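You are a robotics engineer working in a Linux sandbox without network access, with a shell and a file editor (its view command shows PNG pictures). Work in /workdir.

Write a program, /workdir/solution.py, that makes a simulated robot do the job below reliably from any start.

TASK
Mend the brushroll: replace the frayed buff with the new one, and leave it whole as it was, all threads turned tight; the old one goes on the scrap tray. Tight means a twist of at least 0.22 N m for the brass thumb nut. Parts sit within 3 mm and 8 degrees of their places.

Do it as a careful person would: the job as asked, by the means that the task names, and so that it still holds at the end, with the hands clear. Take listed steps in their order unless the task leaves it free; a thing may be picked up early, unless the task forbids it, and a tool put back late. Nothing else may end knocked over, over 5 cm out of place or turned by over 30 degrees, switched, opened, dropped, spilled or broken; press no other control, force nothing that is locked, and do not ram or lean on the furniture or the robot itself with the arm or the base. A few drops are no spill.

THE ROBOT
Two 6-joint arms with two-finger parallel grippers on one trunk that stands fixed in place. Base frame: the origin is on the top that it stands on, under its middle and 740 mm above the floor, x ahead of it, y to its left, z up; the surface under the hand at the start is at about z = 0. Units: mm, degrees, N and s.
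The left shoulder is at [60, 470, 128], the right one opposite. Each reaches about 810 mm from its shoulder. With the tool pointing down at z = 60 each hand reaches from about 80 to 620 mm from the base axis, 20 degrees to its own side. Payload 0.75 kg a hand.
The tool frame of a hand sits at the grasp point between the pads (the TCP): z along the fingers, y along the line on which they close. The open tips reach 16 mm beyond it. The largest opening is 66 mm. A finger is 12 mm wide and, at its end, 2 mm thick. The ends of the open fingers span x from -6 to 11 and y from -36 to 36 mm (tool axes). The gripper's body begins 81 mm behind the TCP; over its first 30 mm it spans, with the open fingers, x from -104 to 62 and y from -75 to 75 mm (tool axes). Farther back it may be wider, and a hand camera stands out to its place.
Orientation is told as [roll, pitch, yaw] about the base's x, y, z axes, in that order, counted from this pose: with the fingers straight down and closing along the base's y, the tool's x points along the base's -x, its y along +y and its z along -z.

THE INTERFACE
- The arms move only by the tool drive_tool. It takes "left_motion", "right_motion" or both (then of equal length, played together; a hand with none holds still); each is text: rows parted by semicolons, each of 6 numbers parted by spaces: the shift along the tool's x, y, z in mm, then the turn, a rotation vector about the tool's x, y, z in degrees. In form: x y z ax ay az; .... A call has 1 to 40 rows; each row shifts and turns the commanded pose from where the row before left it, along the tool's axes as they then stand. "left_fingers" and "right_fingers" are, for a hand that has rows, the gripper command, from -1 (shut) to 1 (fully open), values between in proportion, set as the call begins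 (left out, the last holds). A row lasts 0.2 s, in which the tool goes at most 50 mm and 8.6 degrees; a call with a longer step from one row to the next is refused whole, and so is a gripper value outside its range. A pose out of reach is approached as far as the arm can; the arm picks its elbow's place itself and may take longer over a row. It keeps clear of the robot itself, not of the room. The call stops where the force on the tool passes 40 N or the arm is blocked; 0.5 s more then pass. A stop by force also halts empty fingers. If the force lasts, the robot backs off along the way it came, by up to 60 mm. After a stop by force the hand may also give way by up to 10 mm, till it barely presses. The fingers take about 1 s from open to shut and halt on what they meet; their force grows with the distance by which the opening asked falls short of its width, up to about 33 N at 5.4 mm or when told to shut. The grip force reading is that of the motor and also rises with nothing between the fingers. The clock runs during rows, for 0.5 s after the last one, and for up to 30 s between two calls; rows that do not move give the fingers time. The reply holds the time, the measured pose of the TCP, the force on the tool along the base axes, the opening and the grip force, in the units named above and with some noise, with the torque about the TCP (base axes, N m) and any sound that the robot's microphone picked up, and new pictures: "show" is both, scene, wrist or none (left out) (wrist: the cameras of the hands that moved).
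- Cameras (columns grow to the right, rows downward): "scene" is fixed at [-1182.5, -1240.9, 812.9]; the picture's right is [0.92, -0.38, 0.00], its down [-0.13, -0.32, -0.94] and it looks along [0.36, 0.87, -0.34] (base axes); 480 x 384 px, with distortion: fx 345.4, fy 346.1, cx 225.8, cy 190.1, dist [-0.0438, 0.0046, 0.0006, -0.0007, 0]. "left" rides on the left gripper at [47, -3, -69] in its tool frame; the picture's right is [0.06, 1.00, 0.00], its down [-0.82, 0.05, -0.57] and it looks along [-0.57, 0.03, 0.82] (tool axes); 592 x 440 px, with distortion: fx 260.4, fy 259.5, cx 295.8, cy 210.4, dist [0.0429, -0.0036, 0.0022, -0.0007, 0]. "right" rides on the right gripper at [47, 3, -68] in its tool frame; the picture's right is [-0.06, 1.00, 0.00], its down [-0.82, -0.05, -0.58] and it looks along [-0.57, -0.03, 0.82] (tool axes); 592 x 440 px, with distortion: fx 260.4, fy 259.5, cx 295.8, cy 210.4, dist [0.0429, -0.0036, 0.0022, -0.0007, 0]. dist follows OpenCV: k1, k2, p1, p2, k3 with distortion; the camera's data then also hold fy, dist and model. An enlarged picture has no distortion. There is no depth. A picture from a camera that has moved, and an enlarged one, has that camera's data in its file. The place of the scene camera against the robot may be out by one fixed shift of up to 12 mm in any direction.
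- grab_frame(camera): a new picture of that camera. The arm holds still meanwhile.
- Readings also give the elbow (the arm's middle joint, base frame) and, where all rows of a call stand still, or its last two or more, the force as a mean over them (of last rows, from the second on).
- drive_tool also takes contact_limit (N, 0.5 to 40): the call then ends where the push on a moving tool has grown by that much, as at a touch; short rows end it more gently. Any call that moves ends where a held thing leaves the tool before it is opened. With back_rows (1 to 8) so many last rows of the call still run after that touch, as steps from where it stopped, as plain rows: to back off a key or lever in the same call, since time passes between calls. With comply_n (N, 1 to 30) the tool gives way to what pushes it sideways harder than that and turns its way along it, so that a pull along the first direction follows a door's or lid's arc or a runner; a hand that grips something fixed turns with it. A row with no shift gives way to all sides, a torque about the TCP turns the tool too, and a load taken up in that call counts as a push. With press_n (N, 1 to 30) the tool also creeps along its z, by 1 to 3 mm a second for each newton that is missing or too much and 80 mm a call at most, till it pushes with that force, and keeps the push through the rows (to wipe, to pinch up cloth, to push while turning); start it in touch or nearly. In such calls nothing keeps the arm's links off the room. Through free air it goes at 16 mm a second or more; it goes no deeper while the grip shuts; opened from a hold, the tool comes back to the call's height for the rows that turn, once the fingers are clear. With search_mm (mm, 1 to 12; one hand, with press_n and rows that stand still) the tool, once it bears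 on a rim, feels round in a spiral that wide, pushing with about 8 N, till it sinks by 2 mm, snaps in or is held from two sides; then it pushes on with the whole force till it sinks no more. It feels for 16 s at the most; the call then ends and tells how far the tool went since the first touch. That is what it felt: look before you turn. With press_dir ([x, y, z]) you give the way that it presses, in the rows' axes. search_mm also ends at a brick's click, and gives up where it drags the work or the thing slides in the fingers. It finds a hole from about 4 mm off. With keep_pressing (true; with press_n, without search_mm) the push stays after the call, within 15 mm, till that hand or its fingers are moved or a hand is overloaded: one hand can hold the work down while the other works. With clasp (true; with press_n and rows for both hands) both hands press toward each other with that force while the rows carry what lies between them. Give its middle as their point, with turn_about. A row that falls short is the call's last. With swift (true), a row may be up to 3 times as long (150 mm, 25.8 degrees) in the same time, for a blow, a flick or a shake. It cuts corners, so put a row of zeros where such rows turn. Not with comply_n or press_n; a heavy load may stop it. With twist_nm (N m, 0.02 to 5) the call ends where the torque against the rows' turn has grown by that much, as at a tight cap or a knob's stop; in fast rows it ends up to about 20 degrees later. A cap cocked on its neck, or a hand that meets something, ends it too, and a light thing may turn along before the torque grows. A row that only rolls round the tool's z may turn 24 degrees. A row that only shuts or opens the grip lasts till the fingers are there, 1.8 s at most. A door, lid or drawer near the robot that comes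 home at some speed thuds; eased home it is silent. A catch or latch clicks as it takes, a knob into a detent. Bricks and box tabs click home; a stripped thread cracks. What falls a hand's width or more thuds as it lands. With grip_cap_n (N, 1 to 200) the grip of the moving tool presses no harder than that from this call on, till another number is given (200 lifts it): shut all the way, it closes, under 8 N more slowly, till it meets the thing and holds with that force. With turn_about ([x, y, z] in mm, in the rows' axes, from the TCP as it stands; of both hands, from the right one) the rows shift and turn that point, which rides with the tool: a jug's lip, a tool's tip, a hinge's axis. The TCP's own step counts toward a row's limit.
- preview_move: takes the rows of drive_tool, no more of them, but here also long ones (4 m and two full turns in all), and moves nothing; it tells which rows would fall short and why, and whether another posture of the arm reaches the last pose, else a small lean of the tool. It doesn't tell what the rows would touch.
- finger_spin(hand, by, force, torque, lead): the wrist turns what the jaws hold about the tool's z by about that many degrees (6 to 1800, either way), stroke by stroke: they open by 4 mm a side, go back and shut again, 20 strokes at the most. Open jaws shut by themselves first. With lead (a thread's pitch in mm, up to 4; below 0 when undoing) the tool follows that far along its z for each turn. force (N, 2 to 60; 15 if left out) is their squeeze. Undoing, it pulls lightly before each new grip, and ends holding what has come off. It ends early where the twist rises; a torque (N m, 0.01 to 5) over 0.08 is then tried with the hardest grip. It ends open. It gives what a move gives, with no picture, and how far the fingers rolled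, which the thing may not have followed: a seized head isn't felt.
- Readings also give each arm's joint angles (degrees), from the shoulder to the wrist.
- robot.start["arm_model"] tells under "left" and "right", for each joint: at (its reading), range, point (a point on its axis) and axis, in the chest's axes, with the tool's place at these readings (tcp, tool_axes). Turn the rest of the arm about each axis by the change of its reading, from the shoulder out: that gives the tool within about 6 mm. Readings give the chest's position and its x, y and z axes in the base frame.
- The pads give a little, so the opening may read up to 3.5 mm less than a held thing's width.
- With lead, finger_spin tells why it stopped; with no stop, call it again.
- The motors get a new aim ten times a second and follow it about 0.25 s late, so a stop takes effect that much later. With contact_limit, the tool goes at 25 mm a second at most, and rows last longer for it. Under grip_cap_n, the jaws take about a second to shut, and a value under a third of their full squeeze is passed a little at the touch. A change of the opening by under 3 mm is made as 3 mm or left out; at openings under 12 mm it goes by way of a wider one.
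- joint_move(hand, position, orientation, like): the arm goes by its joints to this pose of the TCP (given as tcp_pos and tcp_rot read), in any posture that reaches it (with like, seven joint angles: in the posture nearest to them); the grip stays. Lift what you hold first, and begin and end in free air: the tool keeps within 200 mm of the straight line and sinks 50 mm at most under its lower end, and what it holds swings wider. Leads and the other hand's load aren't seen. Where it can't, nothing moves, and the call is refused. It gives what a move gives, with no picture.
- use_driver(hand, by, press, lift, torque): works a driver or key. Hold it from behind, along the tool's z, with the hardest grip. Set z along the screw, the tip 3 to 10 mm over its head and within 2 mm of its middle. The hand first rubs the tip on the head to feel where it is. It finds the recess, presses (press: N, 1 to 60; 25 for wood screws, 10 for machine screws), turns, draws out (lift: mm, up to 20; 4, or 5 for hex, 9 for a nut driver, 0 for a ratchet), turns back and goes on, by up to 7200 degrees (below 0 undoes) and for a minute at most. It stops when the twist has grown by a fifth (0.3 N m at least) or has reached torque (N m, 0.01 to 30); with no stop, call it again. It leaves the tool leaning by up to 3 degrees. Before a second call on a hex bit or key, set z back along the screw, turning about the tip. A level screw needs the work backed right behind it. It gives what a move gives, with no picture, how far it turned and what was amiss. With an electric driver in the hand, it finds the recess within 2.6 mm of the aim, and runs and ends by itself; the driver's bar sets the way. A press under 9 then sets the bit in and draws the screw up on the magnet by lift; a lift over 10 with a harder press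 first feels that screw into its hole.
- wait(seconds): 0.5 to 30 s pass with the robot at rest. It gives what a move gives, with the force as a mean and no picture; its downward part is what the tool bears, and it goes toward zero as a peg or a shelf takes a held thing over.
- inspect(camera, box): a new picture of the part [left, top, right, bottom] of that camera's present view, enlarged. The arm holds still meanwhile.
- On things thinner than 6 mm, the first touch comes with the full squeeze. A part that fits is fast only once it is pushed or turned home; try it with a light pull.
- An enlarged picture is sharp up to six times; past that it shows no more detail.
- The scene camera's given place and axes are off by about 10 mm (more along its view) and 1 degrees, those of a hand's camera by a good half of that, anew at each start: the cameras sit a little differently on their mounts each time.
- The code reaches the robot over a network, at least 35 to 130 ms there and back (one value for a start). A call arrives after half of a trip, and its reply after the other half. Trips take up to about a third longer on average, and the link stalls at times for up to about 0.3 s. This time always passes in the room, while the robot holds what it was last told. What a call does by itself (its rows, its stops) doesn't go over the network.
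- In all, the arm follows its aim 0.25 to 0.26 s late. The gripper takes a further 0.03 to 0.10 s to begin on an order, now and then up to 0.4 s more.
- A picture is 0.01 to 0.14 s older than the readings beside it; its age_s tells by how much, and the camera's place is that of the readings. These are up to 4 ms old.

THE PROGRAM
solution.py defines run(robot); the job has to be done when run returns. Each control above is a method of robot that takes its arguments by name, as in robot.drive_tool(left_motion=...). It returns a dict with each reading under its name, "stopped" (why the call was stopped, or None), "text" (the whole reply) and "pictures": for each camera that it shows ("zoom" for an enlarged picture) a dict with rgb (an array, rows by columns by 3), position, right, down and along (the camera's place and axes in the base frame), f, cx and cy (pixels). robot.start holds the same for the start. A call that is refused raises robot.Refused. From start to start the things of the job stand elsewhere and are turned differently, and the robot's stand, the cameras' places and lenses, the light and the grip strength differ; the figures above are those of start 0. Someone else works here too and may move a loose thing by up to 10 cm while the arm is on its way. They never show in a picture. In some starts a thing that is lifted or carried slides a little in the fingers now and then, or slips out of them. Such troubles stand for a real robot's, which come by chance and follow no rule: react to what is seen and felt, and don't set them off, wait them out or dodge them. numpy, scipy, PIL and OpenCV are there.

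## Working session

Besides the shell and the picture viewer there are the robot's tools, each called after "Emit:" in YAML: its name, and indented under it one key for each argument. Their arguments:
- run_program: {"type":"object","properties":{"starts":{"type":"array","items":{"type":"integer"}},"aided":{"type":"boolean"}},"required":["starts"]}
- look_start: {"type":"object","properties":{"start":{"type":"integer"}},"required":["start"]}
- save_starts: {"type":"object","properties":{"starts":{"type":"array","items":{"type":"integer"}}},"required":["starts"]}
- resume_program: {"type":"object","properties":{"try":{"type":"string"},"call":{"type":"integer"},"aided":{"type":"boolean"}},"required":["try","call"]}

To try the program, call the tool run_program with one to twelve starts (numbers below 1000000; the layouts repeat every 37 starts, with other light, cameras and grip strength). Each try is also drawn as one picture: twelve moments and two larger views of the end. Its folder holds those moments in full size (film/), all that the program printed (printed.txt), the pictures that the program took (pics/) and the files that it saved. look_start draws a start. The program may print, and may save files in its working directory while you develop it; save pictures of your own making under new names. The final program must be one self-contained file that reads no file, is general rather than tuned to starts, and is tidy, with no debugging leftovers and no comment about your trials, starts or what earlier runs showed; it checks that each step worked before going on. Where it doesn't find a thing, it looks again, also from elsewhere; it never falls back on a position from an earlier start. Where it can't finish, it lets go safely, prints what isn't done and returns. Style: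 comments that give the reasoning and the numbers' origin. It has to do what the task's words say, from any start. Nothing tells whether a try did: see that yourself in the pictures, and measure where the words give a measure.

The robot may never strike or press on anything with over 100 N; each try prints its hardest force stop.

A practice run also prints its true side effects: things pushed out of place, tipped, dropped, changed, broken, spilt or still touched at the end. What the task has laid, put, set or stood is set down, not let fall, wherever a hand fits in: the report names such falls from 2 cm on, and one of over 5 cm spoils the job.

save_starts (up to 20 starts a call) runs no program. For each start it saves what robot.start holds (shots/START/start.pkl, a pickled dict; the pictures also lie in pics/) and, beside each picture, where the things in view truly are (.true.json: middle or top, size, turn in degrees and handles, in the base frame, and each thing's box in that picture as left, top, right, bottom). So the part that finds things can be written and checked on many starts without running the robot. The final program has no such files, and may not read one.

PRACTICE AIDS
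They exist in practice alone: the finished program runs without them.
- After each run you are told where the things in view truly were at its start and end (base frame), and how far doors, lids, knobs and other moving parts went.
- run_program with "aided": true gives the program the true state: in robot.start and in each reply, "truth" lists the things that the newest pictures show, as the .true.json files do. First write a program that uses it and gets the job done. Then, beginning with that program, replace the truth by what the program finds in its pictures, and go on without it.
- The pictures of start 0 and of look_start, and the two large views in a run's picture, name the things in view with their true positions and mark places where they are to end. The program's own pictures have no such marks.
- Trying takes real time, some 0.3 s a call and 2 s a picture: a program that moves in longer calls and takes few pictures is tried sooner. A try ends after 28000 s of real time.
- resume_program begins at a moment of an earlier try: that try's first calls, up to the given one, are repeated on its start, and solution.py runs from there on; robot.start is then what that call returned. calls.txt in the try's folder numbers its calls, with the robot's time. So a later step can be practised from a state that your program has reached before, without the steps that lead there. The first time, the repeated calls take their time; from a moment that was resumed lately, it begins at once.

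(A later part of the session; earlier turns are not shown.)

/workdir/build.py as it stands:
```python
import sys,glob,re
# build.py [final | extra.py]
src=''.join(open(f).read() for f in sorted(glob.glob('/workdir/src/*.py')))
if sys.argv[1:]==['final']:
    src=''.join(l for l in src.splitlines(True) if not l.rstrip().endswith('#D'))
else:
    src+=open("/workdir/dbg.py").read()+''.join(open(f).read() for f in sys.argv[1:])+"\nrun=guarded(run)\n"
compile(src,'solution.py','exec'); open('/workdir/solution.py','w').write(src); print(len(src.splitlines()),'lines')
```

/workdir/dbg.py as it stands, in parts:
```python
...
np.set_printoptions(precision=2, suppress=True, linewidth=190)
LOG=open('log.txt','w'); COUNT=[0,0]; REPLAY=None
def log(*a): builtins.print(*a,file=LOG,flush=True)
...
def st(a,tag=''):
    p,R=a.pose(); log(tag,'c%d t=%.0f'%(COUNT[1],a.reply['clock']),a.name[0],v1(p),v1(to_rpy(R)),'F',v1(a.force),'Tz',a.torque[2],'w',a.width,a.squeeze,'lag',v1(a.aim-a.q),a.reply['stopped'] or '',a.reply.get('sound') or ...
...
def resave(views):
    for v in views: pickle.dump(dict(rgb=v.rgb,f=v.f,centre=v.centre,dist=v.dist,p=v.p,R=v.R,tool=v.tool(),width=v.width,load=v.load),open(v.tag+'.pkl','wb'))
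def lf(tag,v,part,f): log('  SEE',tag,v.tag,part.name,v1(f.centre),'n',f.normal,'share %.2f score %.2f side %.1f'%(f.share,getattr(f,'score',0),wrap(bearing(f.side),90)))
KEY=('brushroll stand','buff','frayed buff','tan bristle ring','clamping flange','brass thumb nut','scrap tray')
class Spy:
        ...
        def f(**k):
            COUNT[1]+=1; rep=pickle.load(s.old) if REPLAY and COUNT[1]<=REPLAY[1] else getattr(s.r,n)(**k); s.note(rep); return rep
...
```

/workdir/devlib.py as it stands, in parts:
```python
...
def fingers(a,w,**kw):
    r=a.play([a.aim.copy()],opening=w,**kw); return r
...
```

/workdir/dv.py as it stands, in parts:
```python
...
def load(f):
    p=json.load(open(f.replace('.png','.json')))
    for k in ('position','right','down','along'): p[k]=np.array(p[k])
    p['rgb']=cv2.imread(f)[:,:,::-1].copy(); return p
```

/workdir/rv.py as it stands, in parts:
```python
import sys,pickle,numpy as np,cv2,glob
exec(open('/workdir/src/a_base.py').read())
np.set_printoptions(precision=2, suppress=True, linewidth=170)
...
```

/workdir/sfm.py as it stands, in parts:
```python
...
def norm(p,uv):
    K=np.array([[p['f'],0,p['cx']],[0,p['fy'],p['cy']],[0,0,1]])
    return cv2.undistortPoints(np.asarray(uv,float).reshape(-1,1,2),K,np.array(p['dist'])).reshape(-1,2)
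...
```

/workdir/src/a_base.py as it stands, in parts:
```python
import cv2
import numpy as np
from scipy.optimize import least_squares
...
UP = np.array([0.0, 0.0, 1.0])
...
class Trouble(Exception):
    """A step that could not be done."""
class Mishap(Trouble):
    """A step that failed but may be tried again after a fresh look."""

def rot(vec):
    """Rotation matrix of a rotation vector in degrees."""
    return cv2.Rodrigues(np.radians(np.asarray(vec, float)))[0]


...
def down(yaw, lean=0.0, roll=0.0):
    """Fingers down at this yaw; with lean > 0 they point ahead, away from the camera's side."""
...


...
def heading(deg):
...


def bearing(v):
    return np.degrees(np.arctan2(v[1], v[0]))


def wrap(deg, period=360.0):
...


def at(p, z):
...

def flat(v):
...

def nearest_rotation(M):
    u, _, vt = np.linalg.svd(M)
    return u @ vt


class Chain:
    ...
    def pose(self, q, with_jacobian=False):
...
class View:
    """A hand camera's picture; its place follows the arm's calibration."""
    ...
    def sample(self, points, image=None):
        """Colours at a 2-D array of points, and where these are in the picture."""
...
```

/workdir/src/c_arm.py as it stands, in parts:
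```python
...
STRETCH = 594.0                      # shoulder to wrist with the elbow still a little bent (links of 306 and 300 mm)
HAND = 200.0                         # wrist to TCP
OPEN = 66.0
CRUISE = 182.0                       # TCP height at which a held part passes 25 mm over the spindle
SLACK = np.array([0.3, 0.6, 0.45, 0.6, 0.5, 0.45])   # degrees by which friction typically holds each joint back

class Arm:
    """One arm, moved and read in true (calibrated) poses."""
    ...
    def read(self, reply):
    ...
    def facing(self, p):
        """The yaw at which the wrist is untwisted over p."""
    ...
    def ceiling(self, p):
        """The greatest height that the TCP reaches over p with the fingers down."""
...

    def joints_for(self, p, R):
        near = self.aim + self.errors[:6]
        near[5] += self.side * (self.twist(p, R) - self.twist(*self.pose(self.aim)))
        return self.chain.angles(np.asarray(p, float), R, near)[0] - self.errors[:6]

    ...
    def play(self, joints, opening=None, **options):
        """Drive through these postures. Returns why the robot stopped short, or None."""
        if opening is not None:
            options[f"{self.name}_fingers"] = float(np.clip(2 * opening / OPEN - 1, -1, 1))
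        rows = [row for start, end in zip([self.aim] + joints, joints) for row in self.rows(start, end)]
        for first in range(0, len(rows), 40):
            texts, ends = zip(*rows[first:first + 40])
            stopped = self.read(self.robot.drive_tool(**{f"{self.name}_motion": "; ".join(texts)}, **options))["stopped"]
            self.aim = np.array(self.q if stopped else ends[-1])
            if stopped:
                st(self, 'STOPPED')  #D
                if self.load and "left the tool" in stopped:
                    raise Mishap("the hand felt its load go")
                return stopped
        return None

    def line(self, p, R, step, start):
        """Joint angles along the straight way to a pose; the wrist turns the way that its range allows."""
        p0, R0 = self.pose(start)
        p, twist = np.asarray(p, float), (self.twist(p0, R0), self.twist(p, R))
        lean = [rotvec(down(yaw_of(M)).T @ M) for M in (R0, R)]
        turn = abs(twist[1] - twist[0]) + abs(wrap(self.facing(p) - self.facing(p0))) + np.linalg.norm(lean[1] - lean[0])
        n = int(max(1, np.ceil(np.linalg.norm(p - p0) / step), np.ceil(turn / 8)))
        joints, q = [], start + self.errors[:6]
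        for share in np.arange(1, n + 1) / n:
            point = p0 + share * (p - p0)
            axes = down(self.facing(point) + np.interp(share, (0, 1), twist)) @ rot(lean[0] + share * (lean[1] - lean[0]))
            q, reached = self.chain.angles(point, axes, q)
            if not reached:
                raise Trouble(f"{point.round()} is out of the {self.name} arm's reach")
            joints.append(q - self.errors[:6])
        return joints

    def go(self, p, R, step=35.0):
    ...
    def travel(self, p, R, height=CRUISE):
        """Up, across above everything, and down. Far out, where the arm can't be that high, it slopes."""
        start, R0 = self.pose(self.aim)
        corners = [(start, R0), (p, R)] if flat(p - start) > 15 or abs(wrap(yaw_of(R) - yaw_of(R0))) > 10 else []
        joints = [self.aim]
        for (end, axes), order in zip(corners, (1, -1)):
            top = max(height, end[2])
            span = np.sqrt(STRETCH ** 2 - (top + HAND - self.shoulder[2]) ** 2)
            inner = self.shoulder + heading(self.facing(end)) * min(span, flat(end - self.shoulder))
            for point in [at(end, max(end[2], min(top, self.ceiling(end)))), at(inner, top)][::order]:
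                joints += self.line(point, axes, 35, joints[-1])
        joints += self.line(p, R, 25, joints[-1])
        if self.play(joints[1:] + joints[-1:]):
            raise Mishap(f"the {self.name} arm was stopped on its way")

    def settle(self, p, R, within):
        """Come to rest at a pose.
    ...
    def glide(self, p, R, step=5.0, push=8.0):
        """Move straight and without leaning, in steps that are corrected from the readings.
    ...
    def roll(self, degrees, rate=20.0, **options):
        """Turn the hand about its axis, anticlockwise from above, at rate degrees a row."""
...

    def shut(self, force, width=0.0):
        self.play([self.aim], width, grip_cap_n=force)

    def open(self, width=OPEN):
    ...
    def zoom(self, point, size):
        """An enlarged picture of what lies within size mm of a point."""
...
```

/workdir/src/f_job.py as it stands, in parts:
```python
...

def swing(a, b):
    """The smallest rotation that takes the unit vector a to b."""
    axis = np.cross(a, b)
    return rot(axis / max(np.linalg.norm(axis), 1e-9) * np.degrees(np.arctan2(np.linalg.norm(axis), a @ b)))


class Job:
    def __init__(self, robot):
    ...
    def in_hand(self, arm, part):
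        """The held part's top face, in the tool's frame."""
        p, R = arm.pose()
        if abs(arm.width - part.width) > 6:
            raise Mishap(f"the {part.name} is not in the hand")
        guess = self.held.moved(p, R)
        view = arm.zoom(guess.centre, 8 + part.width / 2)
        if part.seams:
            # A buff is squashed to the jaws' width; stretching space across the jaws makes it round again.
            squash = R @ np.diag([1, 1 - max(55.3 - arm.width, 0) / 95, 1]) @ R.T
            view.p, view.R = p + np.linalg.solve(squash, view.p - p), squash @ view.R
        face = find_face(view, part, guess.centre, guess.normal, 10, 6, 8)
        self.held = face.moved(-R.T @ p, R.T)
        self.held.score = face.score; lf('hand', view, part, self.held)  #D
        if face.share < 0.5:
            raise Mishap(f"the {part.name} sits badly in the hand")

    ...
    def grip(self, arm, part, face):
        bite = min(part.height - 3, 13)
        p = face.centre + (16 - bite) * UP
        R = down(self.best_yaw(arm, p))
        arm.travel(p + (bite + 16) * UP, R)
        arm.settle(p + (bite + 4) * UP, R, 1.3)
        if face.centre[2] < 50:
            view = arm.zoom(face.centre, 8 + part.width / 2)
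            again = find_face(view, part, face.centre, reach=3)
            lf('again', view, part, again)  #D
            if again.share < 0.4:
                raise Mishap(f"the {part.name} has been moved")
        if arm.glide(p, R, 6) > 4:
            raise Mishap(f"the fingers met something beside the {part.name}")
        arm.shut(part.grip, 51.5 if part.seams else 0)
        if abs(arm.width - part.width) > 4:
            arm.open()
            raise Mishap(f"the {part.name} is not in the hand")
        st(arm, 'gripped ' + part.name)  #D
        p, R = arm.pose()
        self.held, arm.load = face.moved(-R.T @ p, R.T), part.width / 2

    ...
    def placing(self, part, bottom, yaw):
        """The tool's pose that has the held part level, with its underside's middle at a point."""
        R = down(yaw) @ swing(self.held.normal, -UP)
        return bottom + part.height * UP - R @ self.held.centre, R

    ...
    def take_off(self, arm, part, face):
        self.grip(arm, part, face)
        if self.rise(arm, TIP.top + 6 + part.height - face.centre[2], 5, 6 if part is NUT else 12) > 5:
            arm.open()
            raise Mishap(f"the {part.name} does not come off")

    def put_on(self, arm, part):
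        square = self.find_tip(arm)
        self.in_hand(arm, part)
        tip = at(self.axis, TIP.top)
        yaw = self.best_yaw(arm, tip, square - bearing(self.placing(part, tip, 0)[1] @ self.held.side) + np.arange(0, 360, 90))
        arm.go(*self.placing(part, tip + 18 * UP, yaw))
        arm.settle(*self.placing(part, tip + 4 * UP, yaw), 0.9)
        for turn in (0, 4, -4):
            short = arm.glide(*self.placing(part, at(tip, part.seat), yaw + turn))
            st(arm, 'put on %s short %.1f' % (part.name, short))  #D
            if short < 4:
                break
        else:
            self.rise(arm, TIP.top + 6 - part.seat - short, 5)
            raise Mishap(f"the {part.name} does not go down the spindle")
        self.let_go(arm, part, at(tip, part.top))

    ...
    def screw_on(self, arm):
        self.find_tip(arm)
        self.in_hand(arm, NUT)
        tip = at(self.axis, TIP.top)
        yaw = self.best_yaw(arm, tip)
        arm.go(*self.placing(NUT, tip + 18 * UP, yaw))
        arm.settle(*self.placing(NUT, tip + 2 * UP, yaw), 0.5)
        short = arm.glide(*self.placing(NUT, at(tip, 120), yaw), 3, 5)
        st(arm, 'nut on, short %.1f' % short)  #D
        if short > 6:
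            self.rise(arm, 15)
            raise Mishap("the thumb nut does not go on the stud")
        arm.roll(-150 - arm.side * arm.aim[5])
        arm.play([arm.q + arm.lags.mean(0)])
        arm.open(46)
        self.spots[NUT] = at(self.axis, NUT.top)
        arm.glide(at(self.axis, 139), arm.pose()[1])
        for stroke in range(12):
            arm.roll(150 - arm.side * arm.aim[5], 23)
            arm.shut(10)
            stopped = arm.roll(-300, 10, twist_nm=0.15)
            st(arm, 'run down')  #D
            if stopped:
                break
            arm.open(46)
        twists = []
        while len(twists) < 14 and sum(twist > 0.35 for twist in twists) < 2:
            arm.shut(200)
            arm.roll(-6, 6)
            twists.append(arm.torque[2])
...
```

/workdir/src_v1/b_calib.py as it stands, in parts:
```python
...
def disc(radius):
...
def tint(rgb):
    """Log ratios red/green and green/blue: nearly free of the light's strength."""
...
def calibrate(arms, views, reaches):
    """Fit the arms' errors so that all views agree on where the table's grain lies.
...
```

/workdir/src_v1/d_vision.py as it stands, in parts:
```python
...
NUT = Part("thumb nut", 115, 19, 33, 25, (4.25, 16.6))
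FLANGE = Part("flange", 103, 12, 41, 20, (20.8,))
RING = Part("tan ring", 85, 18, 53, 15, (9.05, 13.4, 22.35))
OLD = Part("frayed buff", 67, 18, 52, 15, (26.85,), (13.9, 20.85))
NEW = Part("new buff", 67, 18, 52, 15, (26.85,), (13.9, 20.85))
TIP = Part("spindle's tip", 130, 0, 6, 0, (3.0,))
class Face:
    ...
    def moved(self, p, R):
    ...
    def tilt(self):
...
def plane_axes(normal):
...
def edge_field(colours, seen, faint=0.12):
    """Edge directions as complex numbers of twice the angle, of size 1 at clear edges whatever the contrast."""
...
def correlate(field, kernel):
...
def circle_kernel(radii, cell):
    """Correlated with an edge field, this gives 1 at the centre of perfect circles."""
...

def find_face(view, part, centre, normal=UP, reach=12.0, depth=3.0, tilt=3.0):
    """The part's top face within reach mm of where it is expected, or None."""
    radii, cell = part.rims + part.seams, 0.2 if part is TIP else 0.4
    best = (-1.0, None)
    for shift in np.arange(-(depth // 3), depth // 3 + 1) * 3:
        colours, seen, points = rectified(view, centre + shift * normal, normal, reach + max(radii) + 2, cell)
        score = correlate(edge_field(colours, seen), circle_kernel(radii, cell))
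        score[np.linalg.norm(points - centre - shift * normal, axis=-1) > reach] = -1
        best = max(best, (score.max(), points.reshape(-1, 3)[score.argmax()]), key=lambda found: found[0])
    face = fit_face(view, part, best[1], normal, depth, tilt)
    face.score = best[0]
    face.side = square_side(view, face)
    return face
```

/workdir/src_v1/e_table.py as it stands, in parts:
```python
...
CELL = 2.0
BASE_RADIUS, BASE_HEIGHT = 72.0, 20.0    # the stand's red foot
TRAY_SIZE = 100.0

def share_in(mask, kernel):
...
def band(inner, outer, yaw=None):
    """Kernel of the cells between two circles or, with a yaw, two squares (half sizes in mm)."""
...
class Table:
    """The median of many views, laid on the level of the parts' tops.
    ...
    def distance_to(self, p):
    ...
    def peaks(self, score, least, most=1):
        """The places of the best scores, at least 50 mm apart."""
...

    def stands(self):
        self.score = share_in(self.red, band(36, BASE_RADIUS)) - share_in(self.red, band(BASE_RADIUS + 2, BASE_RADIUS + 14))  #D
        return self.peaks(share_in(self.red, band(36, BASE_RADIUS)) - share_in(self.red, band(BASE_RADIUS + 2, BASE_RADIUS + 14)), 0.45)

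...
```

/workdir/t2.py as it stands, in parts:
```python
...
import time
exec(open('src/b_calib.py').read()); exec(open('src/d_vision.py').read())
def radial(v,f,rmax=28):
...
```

```bash
cd /workdir && mkdir -p src_v2 && cp src/*.py src_v2/ && rm src/f_job.py && cat > src/f_look.py <<'E'


# ---------------------------------------------------------------- looking

# Where the left hand looks from at first (x, y, z, yaw, lean), the right one mirrored: the views
# cover the table, and differ enough in height and turn for the calibration to tell the errors apart.
SURVEY = [(300, 250, 270, 0, 0), (270, 130, 250, 0, 0), (150, 150, 260, 0, 0), (150, 250, 200, -40, -10),
          (230, 200, 190, -85, 5), (220, 130, 195, -30, 15), (200, 180, 220, 40, -12), (210, 60, 260, -110, 0)]


class Lookout:
    """Keeps track of where things are, with the hands' cameras."""

    def __init__(self, robot):
        self.arms = [Arm(robot, "left"), Arm(robot, "right")]
        self.table = self.axis = self.tray = None
        self.spots = {}                  # the middle of the top of each part that is off the spindle

    def park(self, arm):
        home = np.array([230, arm.side * 380, 280.0])
        if np.linalg.norm(arm.pose(arm.aim)[0] - home) > 5:
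            arm.travel(home, down(0))

    def engage(self, arm):
        """One hand works at a time; the other keeps out of its way."""
        self.park(self.arms[arm.side > 0])
        return arm

    def on_spindle(self, p):
        return flat(p - self.axis) < 20

    def headroom(self, arm, p):
        """How much higher (mm) the arm reaches over a place than the work there needs."""
        return arm.ceiling(p) - (175 if self.on_spindle(p) else 70)

    def arm_for(self, place, then=None):
        """The arm that best reaches both places or, if none does, the first."""
        def margin(arm):
            here, there = self.headroom(arm, place), self.headroom(arm, place if then is None else then)
            return max(min(here, there), 0), here
        return max(self.arms, key=margin)

    def survey(self, stations):
        views = []
        for arm in self.arms:
            self.engage(arm)
            for x, y, z, yaw, lean in stations:
                arm.travel(np.array([x, arm.side * y, z]), down(arm.side * yaw, lean))
                views.append(arm.look())
        return views

    def get_bearings(self):
        """Calibrate the arms, map the table, and find the stand and the tray; from more places if need be."""
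        views = []
        for shift in (0, 40, -40):
            views += self.survey(np.add(SURVEY, [0, abs(shift), 0, shift, 0]))
            miss, matches = calibrate(self.arms, views, (30, 8, 3))
            log('calib', miss, matches, *[a.errors for a in self.arms]); resave(views)  #D
            self.table = Table(views)
            stand, tray = self.table.stand(), self.table.tray()
            log('stand', stand, 'tray', tray)  #D
            if miss < 0.6 and min(matches) > 300 and stand is not None and tray is not None:
                self.axis, self.tray = stand, tray
                return views
        raise Trouble("the stand and the scrap tray were not both found")

    def crowding(self, arm, p, yaw):
        """How far (mm) the gripper at p would come inside a safe distance from other things."""
        ahead, left = heading(yaw), heading(yaw + 90)

        def gap(centre):
            d = centre - p
            return np.hypot(max(d @ ahead - 104, -75 - d @ ahead, 0), max(abs(d @ left) - 75, 0))

        corners = [p + 115 * ahead + side * 85 * left for side in (-1, 0, 1)]
        paper = self.table.points[self.table.paper]
        over = max(corner[0] - paper[abs(paper[:, 1] - corner[1]) < CELL, 0].min(initial=520) - 20 for corner in corners)
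        total = max(over, 0) + max(60 - gap(np.zeros(3)), 0)
        if p[2] < 70:
            # Down here the body may meet the spindle, and a fingertip (35 mm to each side) whatever lies near.
            things = [(self.axis, FOOT_RADIUS), (self.tray, 68)] + [(spot, 27) for spot in self.spots.values()]
            room = min(flat(p + side * 35 * left - centre) - radius
                       for centre, radius in things if flat(p - centre) > 25 for side in (-1, 1))
            total += max(45 - gap(self.axis), 0) + 3 * max(22 - room, 0)
        return total

    def best_yaw(self, arm, p, yaws=None):
        """Of these yaws the least twisted one that leaves the gripper room."""
        yaws = arm.facing(p) + np.arange(-150, 151, 10) if yaws is None else yaws
        return min(yaws, key=lambda yaw: 8 * self.crowding(arm, p, yaw) + abs(wrap(yaw - arm.facing(p))))

    def hover(self, arm, point, ahead=8.0):
        """Bring the camera close over a point, with the TCP this far past it."""
        z = max(point[2] + 45, 165 if flat(point - self.axis) < 170 else 0)
        yaws = arm.facing(point) + np.arange(-150, 151, 10)
        heights = np.array([arm.ceiling(point + ahead * heading(yaw)) for yaw in yaws])
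        yaw = self.best_yaw(arm, at(point, z), yaws[heights >= min(z, heights.max())])
        arm.travel(arm.in_reach(at(point, z) + ahead * heading(yaw)), down(yaw))

    def look_round(self, arm, p):
        """Three views from above a place, a third of a turn apart, so that nothing stays hidden by the fingers."""
        eye = arm.in_reach(np.array([np.clip(p[0], 130, 360), p[1], 240.0]))
        views = []
        for turn in (-120, 0, 120):
            arm.travel(eye, down(arm.facing(eye) + turn))
            views.append(arm.look())
        return views

    def sight(self, arm, part, centre):
        """A close look at a part whose top should be about here: its face, or None."""
        self.hover(arm, centre)
        view = arm.zoom(centre, 25 + part.width / 2)
        # On the spindle it may also have stuck anywhere between its seat and the tip.
        for z in np.arange(centre[2], max(centre[2] + 1, self.on_spindle(centre) * (TIP.top + part.height + 4)), 9):
            face = find_face(view, part, at(centre, z), reach=25)
            lf('sight', view, part, face)  #D
            if face.share > 0.6:
                return face
        return None

    def places(self, part):
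        """Where a part may be, likeliest first. A wider look is only taken when the places before it have failed."""
        last = self.spots.get(part, at(self.axis, part.top))
        yield last
        for look in (lambda: self.look_round(self.engage(self.arm_for(last)), last), self.get_bearings):
            found = Table(look(), part.height).outlines(part)
            log('outlines', found)  #D
            others = [self.axis] + [spot for other, spot in self.spots.items() if other is not part]
            yield from [p for p in found if min(flat(p - other) for other in others) > 30][:3]
            yield at(self.axis, part.top)

    def locate(self, part, then=None):
        """Find a part, with the arm that can take it on to a further place. Returns the arm and the part's face."""
        for place in self.places(part):
            arm = self.engage(self.arm_for(place, then))
            face = self.sight(arm, part, place)
            if face and self.on_spindle(face.centre):
                self.spots.pop(part, None)
            elif face:
                self.spots[part] = face.centre
            if face:
                return arm, face
        raise Trouble(f"the {part.name} is nowhere to be seen")

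    def find_tip(self, arm):
        """Fix the spindle's axis from its tip. Returns the bearing of a side of its square shank."""
        tip = at(self.axis, TIP.top)
        self.hover(arm, tip, 42)         # the camera then looks straight down on it, past what the hand holds
        view = arm.zoom(tip, 22)
        face = find_face(view, TIP, tip, reach=18, depth=0.1, tilt=0.1)
        lf('tip', view, TIP, face)  #D
        if face.share < 0.7:
            raise Astray("the spindle is not where it was")
        self.axis = at(face.centre, 0)
        return bearing(face.side)

    def free_spot(self, arms):
        """Bare wood that these arms reach, well clear of everything, and near the stand."""
        table = self.table
        taken = ~cv2.morphologyEx(table.wood.astype(np.uint8), cv2.MORPH_CLOSE, disc(5)).astype(bool)
        for p, radius in [(self.tray, 70)] + [(spot, 27) for spot in self.spots.values()]:
            taken |= table.distance_to(p) < radius
        room = cv2.distanceTransform((~taken).astype(np.uint8), cv2.DIST_L2, 5) * CELL
        away, (x, y) = table.distance_to(self.axis), np.moveaxis(table.points, -1, 0)[:2]
        cost = away + 3 * np.maximum(165 - away, 0) + 8 * np.maximum(58 - room, 0) + 2 * np.maximum(x - 320, 0)
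        cost += 3 * np.maximum(170 - np.hypot(x, y), 0)
        for arm in arms:
            cost += np.where(arm.ceiling(table.points) > 85, np.maximum(200 - arm.ceiling(table.points), 0), np.inf)
        cost[(room < 40) | (away < 115) | (y > 240)] = np.inf
        spots = table.peaks(-cost, -np.inf)
        if not spots:
            raise Trouble("there is no free place on the table")
        return at(spots[0], 0)
E
cat > src/g_handle.py <<'E'


# ---------------------------------------------------------------- handling the parts

class Handler(Lookout):
    """Grips, carries and places the round parts, always from above and across their rims."""

    held = None                          # the held part's top face, in the tool's frame

    def grip(self, arm, part, face):
        bite = min(part.height - 3, 13)  # the tips stay 3 mm or more above whatever the part lies on
        p = face.centre + (16 - bite) * UP
        R = down(self.best_yaw(arm, p))
        arm.travel(p + (bite + 16) * UP, R)
        arm.settle(p + (bite + 4) * UP, R, 1.3)
        if not self.on_spindle(p):
            # Someone may have moved it while the hand was on its way.
            view = arm.zoom(face.centre, 8 + part.width / 2)
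            again = find_face(view, part, face.centre, face.normal, reach=3)
            lf('again', view, part, again)  #D
            if again.share < 0.5:
                raise Mishap(f"the {part.name} has been moved")
        if arm.glide(p, R, 6) > 4:
            raise Mishap(f"the fingers met something beside the {part.name}")
        arm.shut(part.grip, BUFF_GRIP if part.seams else 0)
        if abs(arm.width - part.width) > 4:
            arm.open()
            raise Mishap(f"the {part.name} is not between the fingers")
        st(arm, 'gripped ' + part.name)  #D
        p, R = arm.pose()
        self.held, arm.load = face.moved(-R.T @ p, R.T), part.width / 2

    def in_hand(self, arm, part):
        """Measure how the part sits in the fingers now; it may have slid."""
        p, R = arm.pose()
        if abs(arm.width - part.width) > 6:
            raise Mishap(f"the {part.name} is not in the hand")
        guess = self.held.moved(p, R)
        view = arm.zoom(guess.centre, 8 + part.width / 2)
        if part.seams:
            # A buff is squashed to the jaws' width; stretching space across the jaws makes it round again.
            squash = R @ np.diag([1, 1 - max(55.3 - arm.width, 0) / 95, 1]) @ R.T
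            view.p, view.R = p + np.linalg.solve(squash, view.p - p), squash @ view.R
        face = find_face(view, part, guess.centre, guess.normal, 10, 6, 8)
        self.held = face.moved(-R.T @ p, R.T)
        self.held.score = face.score; self.held.yellow = face.yellow; lf('hand', view, part, self.held)  #D
        if face.share < 0.5 or self.held.tilt() > 20 or self.held.centre[2] > 13:
            raise Mishap(f"the {part.name} sits badly in the hand")

    def placing(self, part, bottom, yaw):
        """The tool's pose that has the held part level, with its underside's middle at a point."""
        R = down(yaw) @ swing(self.held.normal, -UP)
        return bottom + part.height * UP - R @ self.held.centre, R

    def lift(self, arm, part):
        """Draw the held part off the spindle or the table, gently enough to leave the stand where it is."""
        p, R = arm.pose()
        threaded = self.on_spindle(p)
        by = (TIP.top + 6 if threaded else 20) + part.height - (p + R @ self.held.centre)[2]
        if by > 3 and arm.glide(p + by * UP, R, 5 if threaded else 10, 6 if part is NUT else 12) > 5:
            self.let_go(arm)
            raise Mishap(f"the {part.name} does not come off")

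    def let_go(self, arm):
        arm.open()
        p, R = arm.pose()
        if p[2] + 25 < arm.ceiling(p):
            arm.glide(p + 25 * UP, R, 13, 12)

    def set_down(self, arm, part, spot):
        yaw = self.best_yaw(arm, spot + 20 * UP)
        arm.travel(*self.placing(part, spot + 35 * UP, yaw))
        self.in_hand(arm, part)
        short = arm.glide(*self.placing(part, spot - 2 * UP, yaw), 10, 5)
        st(arm, 'set down %s short %.1f' % (part.name, short))  #D
        if short > 9:
            self.table.wood[self.table.distance_to(spot) < 30] = False
            raise Astray(f"something is in the way under the {part.name}")
        self.spots[part] = spot + part.height * UP
        self.let_go(arm)

    def unload(self, arm, part):
        """Empty the hand without seeing how the part sits in it, if it is there at all."""
        arm.load = 0.0
        arm.shut(10)
        if arm.width > 20:               # wider than the spindle
            spot = self.free_spot([arm])
            R = down(self.best_yaw(arm, spot + 20 * UP))
            arm.travel(at(spot, 65), R)
            arm.glide(at(spot, 18), R, 5, 6)
            self.spots[part] = at(spot, part.height)
        st(arm, 'unloaded')  #D
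        self.let_go(arm)

    def put_on(self, arm, part):
        """Slide the held part down the spindle, its square hole turned to fit the shank."""
        square = self.find_tip(arm)
        self.in_hand(arm, part)
        tip = at(self.axis, TIP.top)
        yaw = self.best_yaw(arm, tip, square - bearing(self.placing(part, tip, 0)[1] @ self.held.side) + np.arange(0, 360, 90))
        arm.go(*self.placing(part, tip + 18 * UP, yaw))
        arm.settle(*self.placing(part, tip + 4 * UP, yaw), 0.9)
        for turn in (0, 4, -4):
            short = arm.glide(*self.placing(part, at(tip, part.seat), yaw + turn))
            st(arm, 'put on %s short %.1f' % (part.name, short))  #D
            if short < 4:
                self.spots.pop(part, None)
                return self.let_go(arm)
        raise Mishap(f"the {part.name} does not go down the spindle")

    def wind_up(self, arm, to):
        """Roll the wrist to this angle of its range."""
        arm.roll(to - arm.side * arm.aim[5], 23)

    def unscrew(self, arm, face):
        """Turn the nut up its stud till it only rests there, 7 mm above its seat; the pitch is 1 mm."""
        self.grip(arm, NUT, face)
        arm.shut(HARDEST)
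        self.wind_up(arm, STROKE / 2)
        for _ in range(int(np.clip(np.ceil((NUT.top + 9 - face.centre[2]) * 360 / STROKE), 2, 8))):
            arm.open(46)
            self.wind_up(arm, -STROKE / 2)
            arm.shut(NUT.grip)
            arm.roll(STROKE)
            st(arm, 'stroke')  #D
        self.let_go(arm)

    def screw_on(self, arm):
        """Set the nut on its stud and run it down till it bears on the flange."""
        self.find_tip(arm)
        self.in_hand(arm, NUT)
        tip = at(self.axis, TIP.top)
        yaw = self.best_yaw(arm, tip)
        arm.go(*self.placing(NUT, tip + 18 * UP, yaw))
        arm.settle(*self.placing(NUT, tip + 2 * UP, yaw), 0.5)
        short = arm.glide(*self.placing(NUT, at(tip, NUT.seat + 5), yaw), 3, 5)
        st(arm, 'nut on, short %.1f' % short)  #D
        if short > 6:
            raise Mishap("the thumb nut does not go on the stud")
        self.spots.pop(NUT, None)
        self.wind_up(arm, -STROKE / 2)
        arm.relax()
        arm.open(46)
        arm.glide(at(self.axis, NUT.top + 5), arm.pose()[1])
        drag = []
        for _ in range(12):
            self.wind_up(arm, STROKE / 2)
            arm.shut(10)
            if arm.roll(-STROKE, 10, twist_nm=0.15):
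                break
            st(arm, 'run down')  #D
            drag.append(arm.torque[2])
            arm.open(46)
        self.tighten(arm, np.median(drag) if drag else 0.1)

    def tighten(self, arm, drag):
        """Short turns with the hardest grip, till the twist beyond the wrist's own drag has twice been ample."""
        twists = []
        while len(twists) < 20 and sum(twist > 1.25 * TIGHT for twist in twists) < 2:
            if arm.side * arm.aim[5] < -STROKE / 2:
                arm.open(46)
                self.wind_up(arm, 0)
            arm.shut(HARDEST)
            arm.roll(-6, 6)
            twists.append(arm.torque[2] - drag)
            st(arm, 'burst')  #D
            arm.open(40)
        log('twists', np.array(twists), drag)  #D
        self.let_go(arm)
        if max(twists) < TIGHT:
            raise Mishap("the thumb nut does not get tight")
E
cat > src/j_job.py <<'E'


# ---------------------------------------------------------------- the job

ASIDE, TRAY, SPINDLE = "aside", "on the scrap tray", "on the spindle"
STEPS = [(NUT, ASIDE), (FLANGE, ASIDE), (RING, ASIDE), (OLD, TRAY),
         (NEW, SPINDLE), (RING, SPINDLE), (FLANGE, SPINDLE), (NUT, SPINDLE)]


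class Job(Fetcher):
    """Moves part after part, and starts a move over from what it sees whenever something goes amiss."""

    def target(self, goal):
        return self.tray if goal == TRAY else self.axis

    def holder(self, part):
        """The arm that still has a good hold of the part, if any."""
        for arm in self.arms:
            if arm.load:
                try:
                    self.in_hand(arm, part)
                    return arm
                except Mishap:
                    self.unload(arm, part)
        return None

    def pick_up(self, part, goal):
        arm, face = self.locate(part, self.target(goal))
        if part is NUT and self.on_spindle(face.centre):
            self.unscrew(arm, face)
            arm, face = self.locate(part)
        self.grip(arm, part, face)
        return arm

    def deliver(self, arm, part, goal):
        """Take the held part to its goal, or toward it. Returns whether it is seen to be there."""
        if goal == ASIDE or self.headroom(arm, self.target(goal)) < 0:
            self.set_down(arm, part, self.free_spot([arm] if goal == ASIDE else self.arms))
            return goal == ASIDE
        if goal == TRAY:
            self.set_down(arm, part, at(self.tray, TRAY_FLOOR))
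            face = self.locate(part)[1]
            tray = Table(self.look_round(self.engage(arm), self.tray)).tray()
            log('tray now', tray)  #D
            if tray is None or flat(face.centre - tray) > TRAY_SIZE / 2 - 20:
                raise Astray(f"the {part.name} has missed the tray")
            return True
        if part is NUT:
            self.screw_on(arm)
        else:
            self.put_on(arm, part)
        face = self.locate(part)[1]
        return self.on_spindle(face.centre) and face.centre[2] < part.top + 3 and face.tilt() < 6

    def move(self, part, goal):
        for _ in range(12):
            try:
                arm = self.holder(part) or self.pick_up(part, goal)
                self.lift(arm, part)
                if self.deliver(arm, part, goal):
                    return
            except Mishap as mishap:
                log('MISHAP', mishap)  #D
                print(f"Starting over: {mishap}.")
                if isinstance(mishap, Astray):
                    self.empty_hands(part)
                    self.get_bearings()
        raise Trouble(f"the {part.name} could not be put {goal}")

    def empty_hands(self, part):
        for arm in self.arms:
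            if arm.load:
                self.unload(arm, part)

    def withdraw(self, part):
        """Leave nothing in the fingers and the hands clear, as far as that still can be done."""
        with suppress(Trouble):
            self.empty_hands(part)
        for arm in self.arms:
            with suppress(Trouble):
                arm.open()
                self.park(arm)

    def work(self):
        steps = list(STEPS)
        try:
            self.get_bearings()
            self.ready_new_buff()
            while steps:
                self.move(*steps[0])
                steps.pop(0)
                if len(steps) == 4 and EXTRA: self.survey(SURVEY)  #D
        except Trouble as trouble:
            log('TROUBLE', trouble)  #D
            print(f"Stopped: {trouble}. Not done: " + ", ".join(f"{part.name} {goal}" for part, goal in steps) + ".")
        else:
            log('DONE')  #D
            print("The brushroll has its new buff, the nut is tight, and the frayed buff is on the scrap tray.")
        self.withdraw(steps[0][0] if steps else None)


def run(robot):
    robot = Spy(robot)  #D
    Job(robot).work()
E
cat > src/h_fetch.py <<'E'


# ---------------------------------------------------------------- getting the new buff to lie flat and free

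class Fetcher(Handler):
    def ready_new_buff(self):
        self.spots[NEW] = self.table.outlines(NEW)[0]
E
python - <<'E'
import re
def sub(f,a,b,n=1):
    s=open(f).read(); assert a in s,(f,a); open(f,'w').write(s.replace(a,b) if n==0 else s.replace(a,b,n))
sub('src/a_base.py','import cv2\n','from contextlib import suppress\n\nimport cv2\n')
sub('src/a_base.py','''def rot(vec):''','''class Astray(Mishap):
    """A mishap that shows the map of the table to be out of date."""


def rot(vec):''')
sub('src/a_base.py','''def nearest_rotation(M):''','''def swing(a, b):
    """The smallest rotation that takes the unit vector a to b."""
    axis = np.cross(a, b)
    return rot(axis / max(np.linalg.norm(axis), 1e-9) * np.degrees(np.arctan2(np.linalg.norm(axis), a @ b)))


def nearest_rotation(M):''')
sub('src/c_arm.py','''    def joints_for(self''','''    def in_reach(self, p):
        """The point itself or, if it is too far out, the nearest one at its height that the TCP reaches."""
        span = np.sqrt(STRETCH ** 2 - (p[2] + HAND - self.shoulder[2]) ** 2)
        return at(self.shoulder + heading(self.facing(p)) * min(span, flat(p - self.shoulder)), p[2])

    def joints_for(self''')
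sub('src/c_arm.py','''            span = np.sqrt(STRETCH ** 2 - (top + HAND - self.shoulder[2]) ** 2)
            inner = self.shoulder + heading(self.facing(end)) * min(span, flat(end - self.shoulder))
''','')
sub('src/c_arm.py','at(inner, top)]','self.in_reach(at(end, top))]')
sub('src/c_arm.py','''    def shut(self''','''    def relax(self):
        """Stop pressing: command the posture that the arm is in."""
        self.play([self.q + self.lags.mean(0)])

    def shut(self''')
sub('src/c_arm.py','''            stopped = self.read(self.robot.drive_tool(**{f"{self.name}_motion": "; ".join(texts)}, **options))["stopped"]
''','''            try:
                stopped = self.read(self.robot.drive_tool(**{f"{self.name}_motion": "; ".join(texts)}, **options))["stopped"]
            except self.robot.Refused as refusal:
                raise Mishap(f"a move was refused ({refusal})") from None
''')
sub('src/c_arm.py','raise Trouble(f"{point.round()}','raise Mishap(f"{point.round()}')
sub('src/c_arm.py','OPEN = 66.0\n','OPEN = 66.0\nHARDEST = 200.0                      # a cap on the grip that never takes effect\n')
sub('src/g_handle.py','class Handler(Lookout):','''BUFF_GRIP = 51.5                     # opening that holds a buff (53 mm) without squashing its hole out of square
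STROKE = 300.0                       # degrees of the wrist's range that are used to turn the nut
TIGHT = 0.22                         # N m, from the task


class Handler(Lookout):''')
sub('src/d_vision.py','''    face.score = best[0]
''','''    face.score = best[0]; face.yellow = yellowness(view, face)  #D
''')
sub('src/d_vision.py','''def find_face(''','''def yellowness(view, face):
    """Log ratio of green to blue on the circle of 15 mm, which on every part is of its main material."""
    angles = np.radians(np.arange(0, 360, 5))
    colours, _ = view.sample(face.centre + 15 * (np.c_[np.cos(angles), np.sin(angles)] @ plane_axes(face.normal))[None])
    return np.median(tint(colours)[..., 1])


def find_face(''')
sub('src/e_table.py','BASE_RADIUS','FOOT_RADIUS',0)
sub('src/e_table.py','BASE_HEIGHT','FOOT_HEIGHT',0)
sub('src/e_table.py','TRAY_SIZE = 100.0','TRAY_SIZE, TRAY_FLOOR = 100.0, 2.0')
s=open('src/e_table.py').read(); i=s.index('    def stands(self):')
s=s[:i]+'''    def best(self, score, least):
        return next((at(p, 0) for p in self.peaks(score, least)), None)

    def stand(self):
        """The middle of the red foot, or None."""
        return self.best(share_in(self.red, band(36, FOOT_RADIUS)) - share_in(self.red, band(FOOT_RADIUS + 2, FOOT_RADIUS + 14)), 0.45)

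    def tray(self):
        """The middle of a grey square that has no wood in it but wood round it, or None."""
        metal = np.where(self.seen & ~self.paper, 0.7 * self.grey + 0.3 * (~self.wood & ~self.red), 0.4)
        half = TRAY_SIZE / 2
        return self.best(np.max([share_in(metal, band(half - 16, half, yaw)) - share_in(metal, band(half + 3, half + 13, yaw))
                                 for yaw in range(0, 90, 10)], 0), 0.55)

    def outlines(self, part):
        """Places that show the part's rims, clearest first. Of the two buffs only the new one is white."""
        score = correlate(edge_field(6 * self.colour, self.seen & ~self.paper, 0.4), circle_kernel(part.rims, CELL))
        if part.seams:
            score *= (share_in(self.white, band(8, 24)) > 0.5) == (part is NEW)
        self.score = score  #D
        return self.peaks(score, 0.3, 8)
'''
open('src/e_table.py','w').write(s)
sub('dbg.py',"'share %.2f score %.2f side %.1f'%(f.share,getattr(f,'score',0),wrap(bearing(f.side),90))","'share %.2f score %.2f yel %.2f side %.1f'%(f.share,getattr(f,'score',0),getattr(f,'yellow',0),wrap(bearing(f.side),90))")
sub('dbg.py',"REPLAY=None","REPLAY=None; EXTRA=False")
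E
sed -i 's/EXTRA=False/EXTRA=True/' dbg.py; python build.py; cat dv.py | head -40
```

```text
1224 lines
import numpy as np, cv2, json, glob, os
from lib0 import *
def load(f):
    p=json.load(open(f.replace('.png','.json')))
    for k in ('position','right','down','along'): p[k]=np.array(p[k])
    p['rgb']=cv2.imread(f)[:,:,::-1].copy(); return p
```

```bash
cd /workdir && cat devlib.py | head -40; ls -d runs/*/v016.pkl | sed 's/\/v016.pkl//; s/runs\///' | tr '\n' ' '
```

```text
def survey(robot):
    arms=[Arm(robot,'left'),Arm(robot,'right')]
    views=[]
    for a in arms:
        a.go([280,a.side*300,280],down(0))
    for a in arms:
        s=a.side
        for x,y,z,yaw,lean,roll in [(300,250,270,0,0,0),(270,130,250,0,0,0),(150,150,260,0,0,0),(150,250,200,-40,-10,0),(230,200,180,-85,5,0),(220,130,190,-30,15,0),(200,180,220,40,-12,0)]:
            a.go([x,s*y,z],down(s*yaw,lean,roll),rest=1)
            views.append(a.look())
        a.go([250,s*320,280],down(0))
    log(calibrate(arms,views,(30,8,3)))
    for a in arms: log(a.errors)
    return arms,views
def settle(a,P,R,tol=0.7,n=8):
    qt=a.joints_for(P,R); off=np.zeros(6)
    up=a.joints_for(P+[0,0,20],R,qt)-qt
    b=np.where(up>=0,1,-1)*np.maximum(abs(up),[.8,2.,1.5,1.,1.,1.])
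    a.go(*a.chain.pose(qt+b+a.errors[:6]))
    for it in range(n):
        a.play([qt+off+b*k for k in [1,1,.7,.45,.25,.1,0]])
        e=a.pose()[0]-P
        if flat(e)<tol and abs(e[2])<1.5: break
        off-=(a.q-qt)/min(it+1,3)
    log('settled',it,e)
def slide(a,d,step=10,**kw):
    p,R=a.aimed(); r=a.go(p+d,R,step,**kw); st(a,'slide'); return r
def keep(v,name):
    pickle.dump(dict(rgb=v.rgb,f=v.f,centre=v.centre,dist=v.dist,p=v.p,R=v.R,tool=v.tool(),width=v.width),open(name+'.pkl','wb'))
    cv2.imwrite(name+'.png',v.rgb[:,:,::-1])
def yellow(v,P):
    g=np.stack(np.meshgrid(np.arange(-40,40,.25),np.arange(-40,40,.25),[0],indexing='ij'),-1)[:,:,0]+P
    im,_=v.sample(g); im=im.astype(float)
    m=((im[...,1]>.72*im[...,0])&(im[...,1]>150)&(im[...,2]<.8*im[...,1])&(im[...,0]>180)).astype(np.uint8)
    s=cv2.filter2D(m.astype(np.float32),-1,disc(62).astype(np.float32)); i=np.unravel_index(s.argmax(),s.shape)
    return g[i]
def tr(a,names=('brushroll stand','brass thumb nut')):
    r=a.robot.grab_frame(camera=a.name)
    for t in r['truth']:
        if t['name'] in names: log('   truth',t['name'],t['centre'],t['yaw'],t['tilt'],t['foot_top_z'])
015_start4 017_start4 018_start4 019_start4 020_start4 021_start4 022_start4 024_start1 024_start3 024_start5 024_start6 025_start0 025_start2 025_start22 026_start0 026_start22 026_start30 027_start30 028_start11 028_start22 028_start26 029_start22 029_start26 029_start32 030_start22 030_start23 030_start30 031_start2 031_start22 031_start26 031_start31 031_start32 031_start39 031_start59 031_start63 031_start68 031_start69 032_start0 032_start2 032_start20 032_start27 032_start35 032_start9 
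```

```bash
cd /workdir && cat > off.py <<'E'
"offline helpers: exec the source, load pickled views"
import glob,pickle,os,re,sys,time
exec(''.join(open(f).read() for f in sorted(glob.glob('/workdir/src/*.py'))))
np.set_printoptions(precision=2,suppress=True,linewidth=190)
def log(*a): pass
def lf(*a): pass
def V(d,n):
    k=pickle.load(open(f'/workdir/runs/{d}/v{int(n):03d}.pkl','rb')); v=View.__new__(View); t=k.pop('tool'); v.__dict__.update(k); v.tool=lambda:t; return v
PARTS={p.name:p for p in (NUT,FLANGE,RING,OLD,NEW,TIP)}
def sights(d):
    for l in open(f'/workdir/runs/{d}/log.txt'):
        m=re.match(r'\s*SEE (\S+) v(\d+) (.*?) \[(.*?)\].*share ([\d.]+)',l)
        if m: yield m[1],int(m[2]),PARTS[m[3]],np.array(m[4].split(),float),float(m[5])
E
python - <<'E'
from off import *
for d in '024_start1 024_start3 024_start5 024_start6 022_start4 032_start0 032_start9 032_start35 032_start27 031_start22 030_start23'.split():
    T=Table([V(d,n) for n in range(1,17)]); o=T.outlines(NEW)
    print(d,T.stand(),T.tray(),[(p[:2],round(float(T.score[T.distance_to(p)<1][0]),2)) for p in o])
for tag,n,part,c,share in sights('024_start6'):
    if tag=='sight':
        v=V('024_start6',n); out=[]
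        for q in (NUT,FLANGE,RING,NEW):
            best=max((find_face(v,q,at(c,z),reach=25) for z in (np.arange(q.top,134+q.height,9) if c[2]>50 else [q.height])),key=lambda f:f.share)
            out.append('%s %.2f y%.2f z%.0f'%(q.name[-4:],best.share,best.yellow,best.centre[2]))
        print(n,part.name,c[2],' | '.join(out))
E
```

```text
024_start1 [232. -10.   0.] [ 276. -204.    0.] [(array([296., 168.]), 0.89), (array([ 352., -470.]), 0.51), (array([ 298., -202.]), 0.31)]
024_start3 [172. -40.   0.] [ 208. -242.    0.] [(array([218., 108.]), 0.85), (array([ 336., -470.]), 0.51), (array([ 234., -238.]), 0.32), (array([310., 570.]), 0.31)]
024_start5 [156. 126.   0.] [232. -72.   0.] [(array([250., 162.]), 0.88), (array([ 414., -448.]), 0.53), (array([232., -50.]), 0.33)]
024_start6 [300.  64.   0.] [ 226. -288.    0.] [(array([388., 188.]), 0.78), (array([ 414., -450.]), 0.56)]
022_start4 [194. -88.   0.] [ 370. -100.    0.] [(array([160.,  34.]), 0.82), (array([ 374., -464.]), 0.47), (array([ 346., -122.]), 0.31)]
032_start0 [236.  80.   0.] [ 300. -158.    0.] [(array([ 316., -478.]), 0.52), (array([250., 146.]), 0.48), (array([284., 556.]), 0.34), (array([ 294., -186.]), 0.32), (array([460., 434.]), 0.31)]
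032_start9 [212.   8.   0.] [ 312. -220.    0.] [(array([220.,  88.]), 0.57), (array([ 380., -466.]), 0.56)]
032_start35 [186. -48.   0.] [ 386. -386.    0.] [(array([224.,  24.]), 0.47), (array([284., 450.]), 0.45), (array([228., 444.]), 0.36), (array([402., 504.]), 0.33)]
032_start27 [310.  54.   0.] [ 272. -144.    0.] [(array([358., 116.]), 0.59), (array([ 334., -526.]), 0.48), (array([322., 514.]), 0.4), (array([264., 516.]), 0.36), (array([ 272., -120.]), 0.32), (array([ 268., -172.]), 0.32)]
031_start22 [244. 100.   0.] [ 238. -258.    0.] [(array([ 280., -488.]), 0.47), (array([336., 552.]), 0.32)]
030_start23 [246.  72.   0.] [ 246. -178.    0.] [(array([ 298., -500.]), 0.55), (array([240., 150.]), 0.5), (array([ 268., -168.]), 0.31)]
17 thumb nut 135.0  nut 0.92 y1.10 z135 | ange 0.85 y1.10 z124 | ring 0.36 y0.73 z142 | buff 0.37 y0.40 z152
18 thumb nut 142.4  nut 0.94 y1.11 z143 | ange 0.94 y1.13 z115 | ring 0.31 y0.74 z145 | buff 0.33 y1.11 z116
20 flange 114.9  nut 0.74 y0.06 z138 | ange 0.96 y0.06 z115 | ring 0.40 y0.07 z106 | buff 0.39 y0.06 z116
22 tan ring 104.2  nut 0.79 y0.59 z153 | ange 0.97 y0.70 z132 | ring 0.91 y0.71 z104 | buff 0.60 y0.71 z103
24 frayed buff 85.5  nut 0.80 y0.15 z138 | ange 0.90 y0.15 z116 | ring 0.50 y0.10 z155 | buff 0.91 y0.16 z85
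26 frayed buff 19.0  nut 0.46 y0.16 z29 | ange 0.86 y0.17 z21 | ring 0.34 y0.15 z6 | buff 0.97 y0.17 z19
30 new buff 19.0  nut 0.54 y0.08 z30 | ange 0.90 y0.08 z21 | ring 0.30 y0.06 z6 | buff 0.96 y0.08 z19
34 new buff 85.5  nut 0.84 y0.08 z140 | ange 1.00 y0.09 z118 | ring 0.65 y0.08 z136 | buff 0.90 y0.09 z85
35 tan ring 18.9  nut 0.42 y0.67 z33 | ange 0.40 y0.69 z18 | ring 0.99 y0.70 z19 | buff 0.62 y0.70 z18
39 tan ring 103.8  nut 0.81 y0.59 z149 | ange 0.89 y0.70 z130 | ring 0.89 y0.71 z104 | buff 0.60 y0.71 z103
40 flange 12.5  nut 0.51 y0.05 z48 | ange 1.00 y0.05 z13 | ring 0.32 y0.05 z1 | buff 0.34 y0.05 z15
44 flange 115.2  nut 0.75 y0.06 z137 | ange 0.99 y0.07 z115 | ring 0.41 y0.48 z154 | buff 0.39 y0.53 z152
45 thumb nut 20.6  nut 1.00 y0.79 z21 | ange 0.31 y0.70 z10 | ring 0.19 y0.58 z10 | buff 0.13 y0.66 z15
49 thumb nut 134.8  nut 0.88 y1.10 z135 | ange 0.81 y1.10 z124 | ring 0.35 y0.76 z142 | buff 0.39 y0.27 z152
```

```bash
cd /workdir && sed -i 's/if face.share > 0.6:/if face.share > 0.7:/' src/f_look.py && python build.py
```

```text
1224 lines
```

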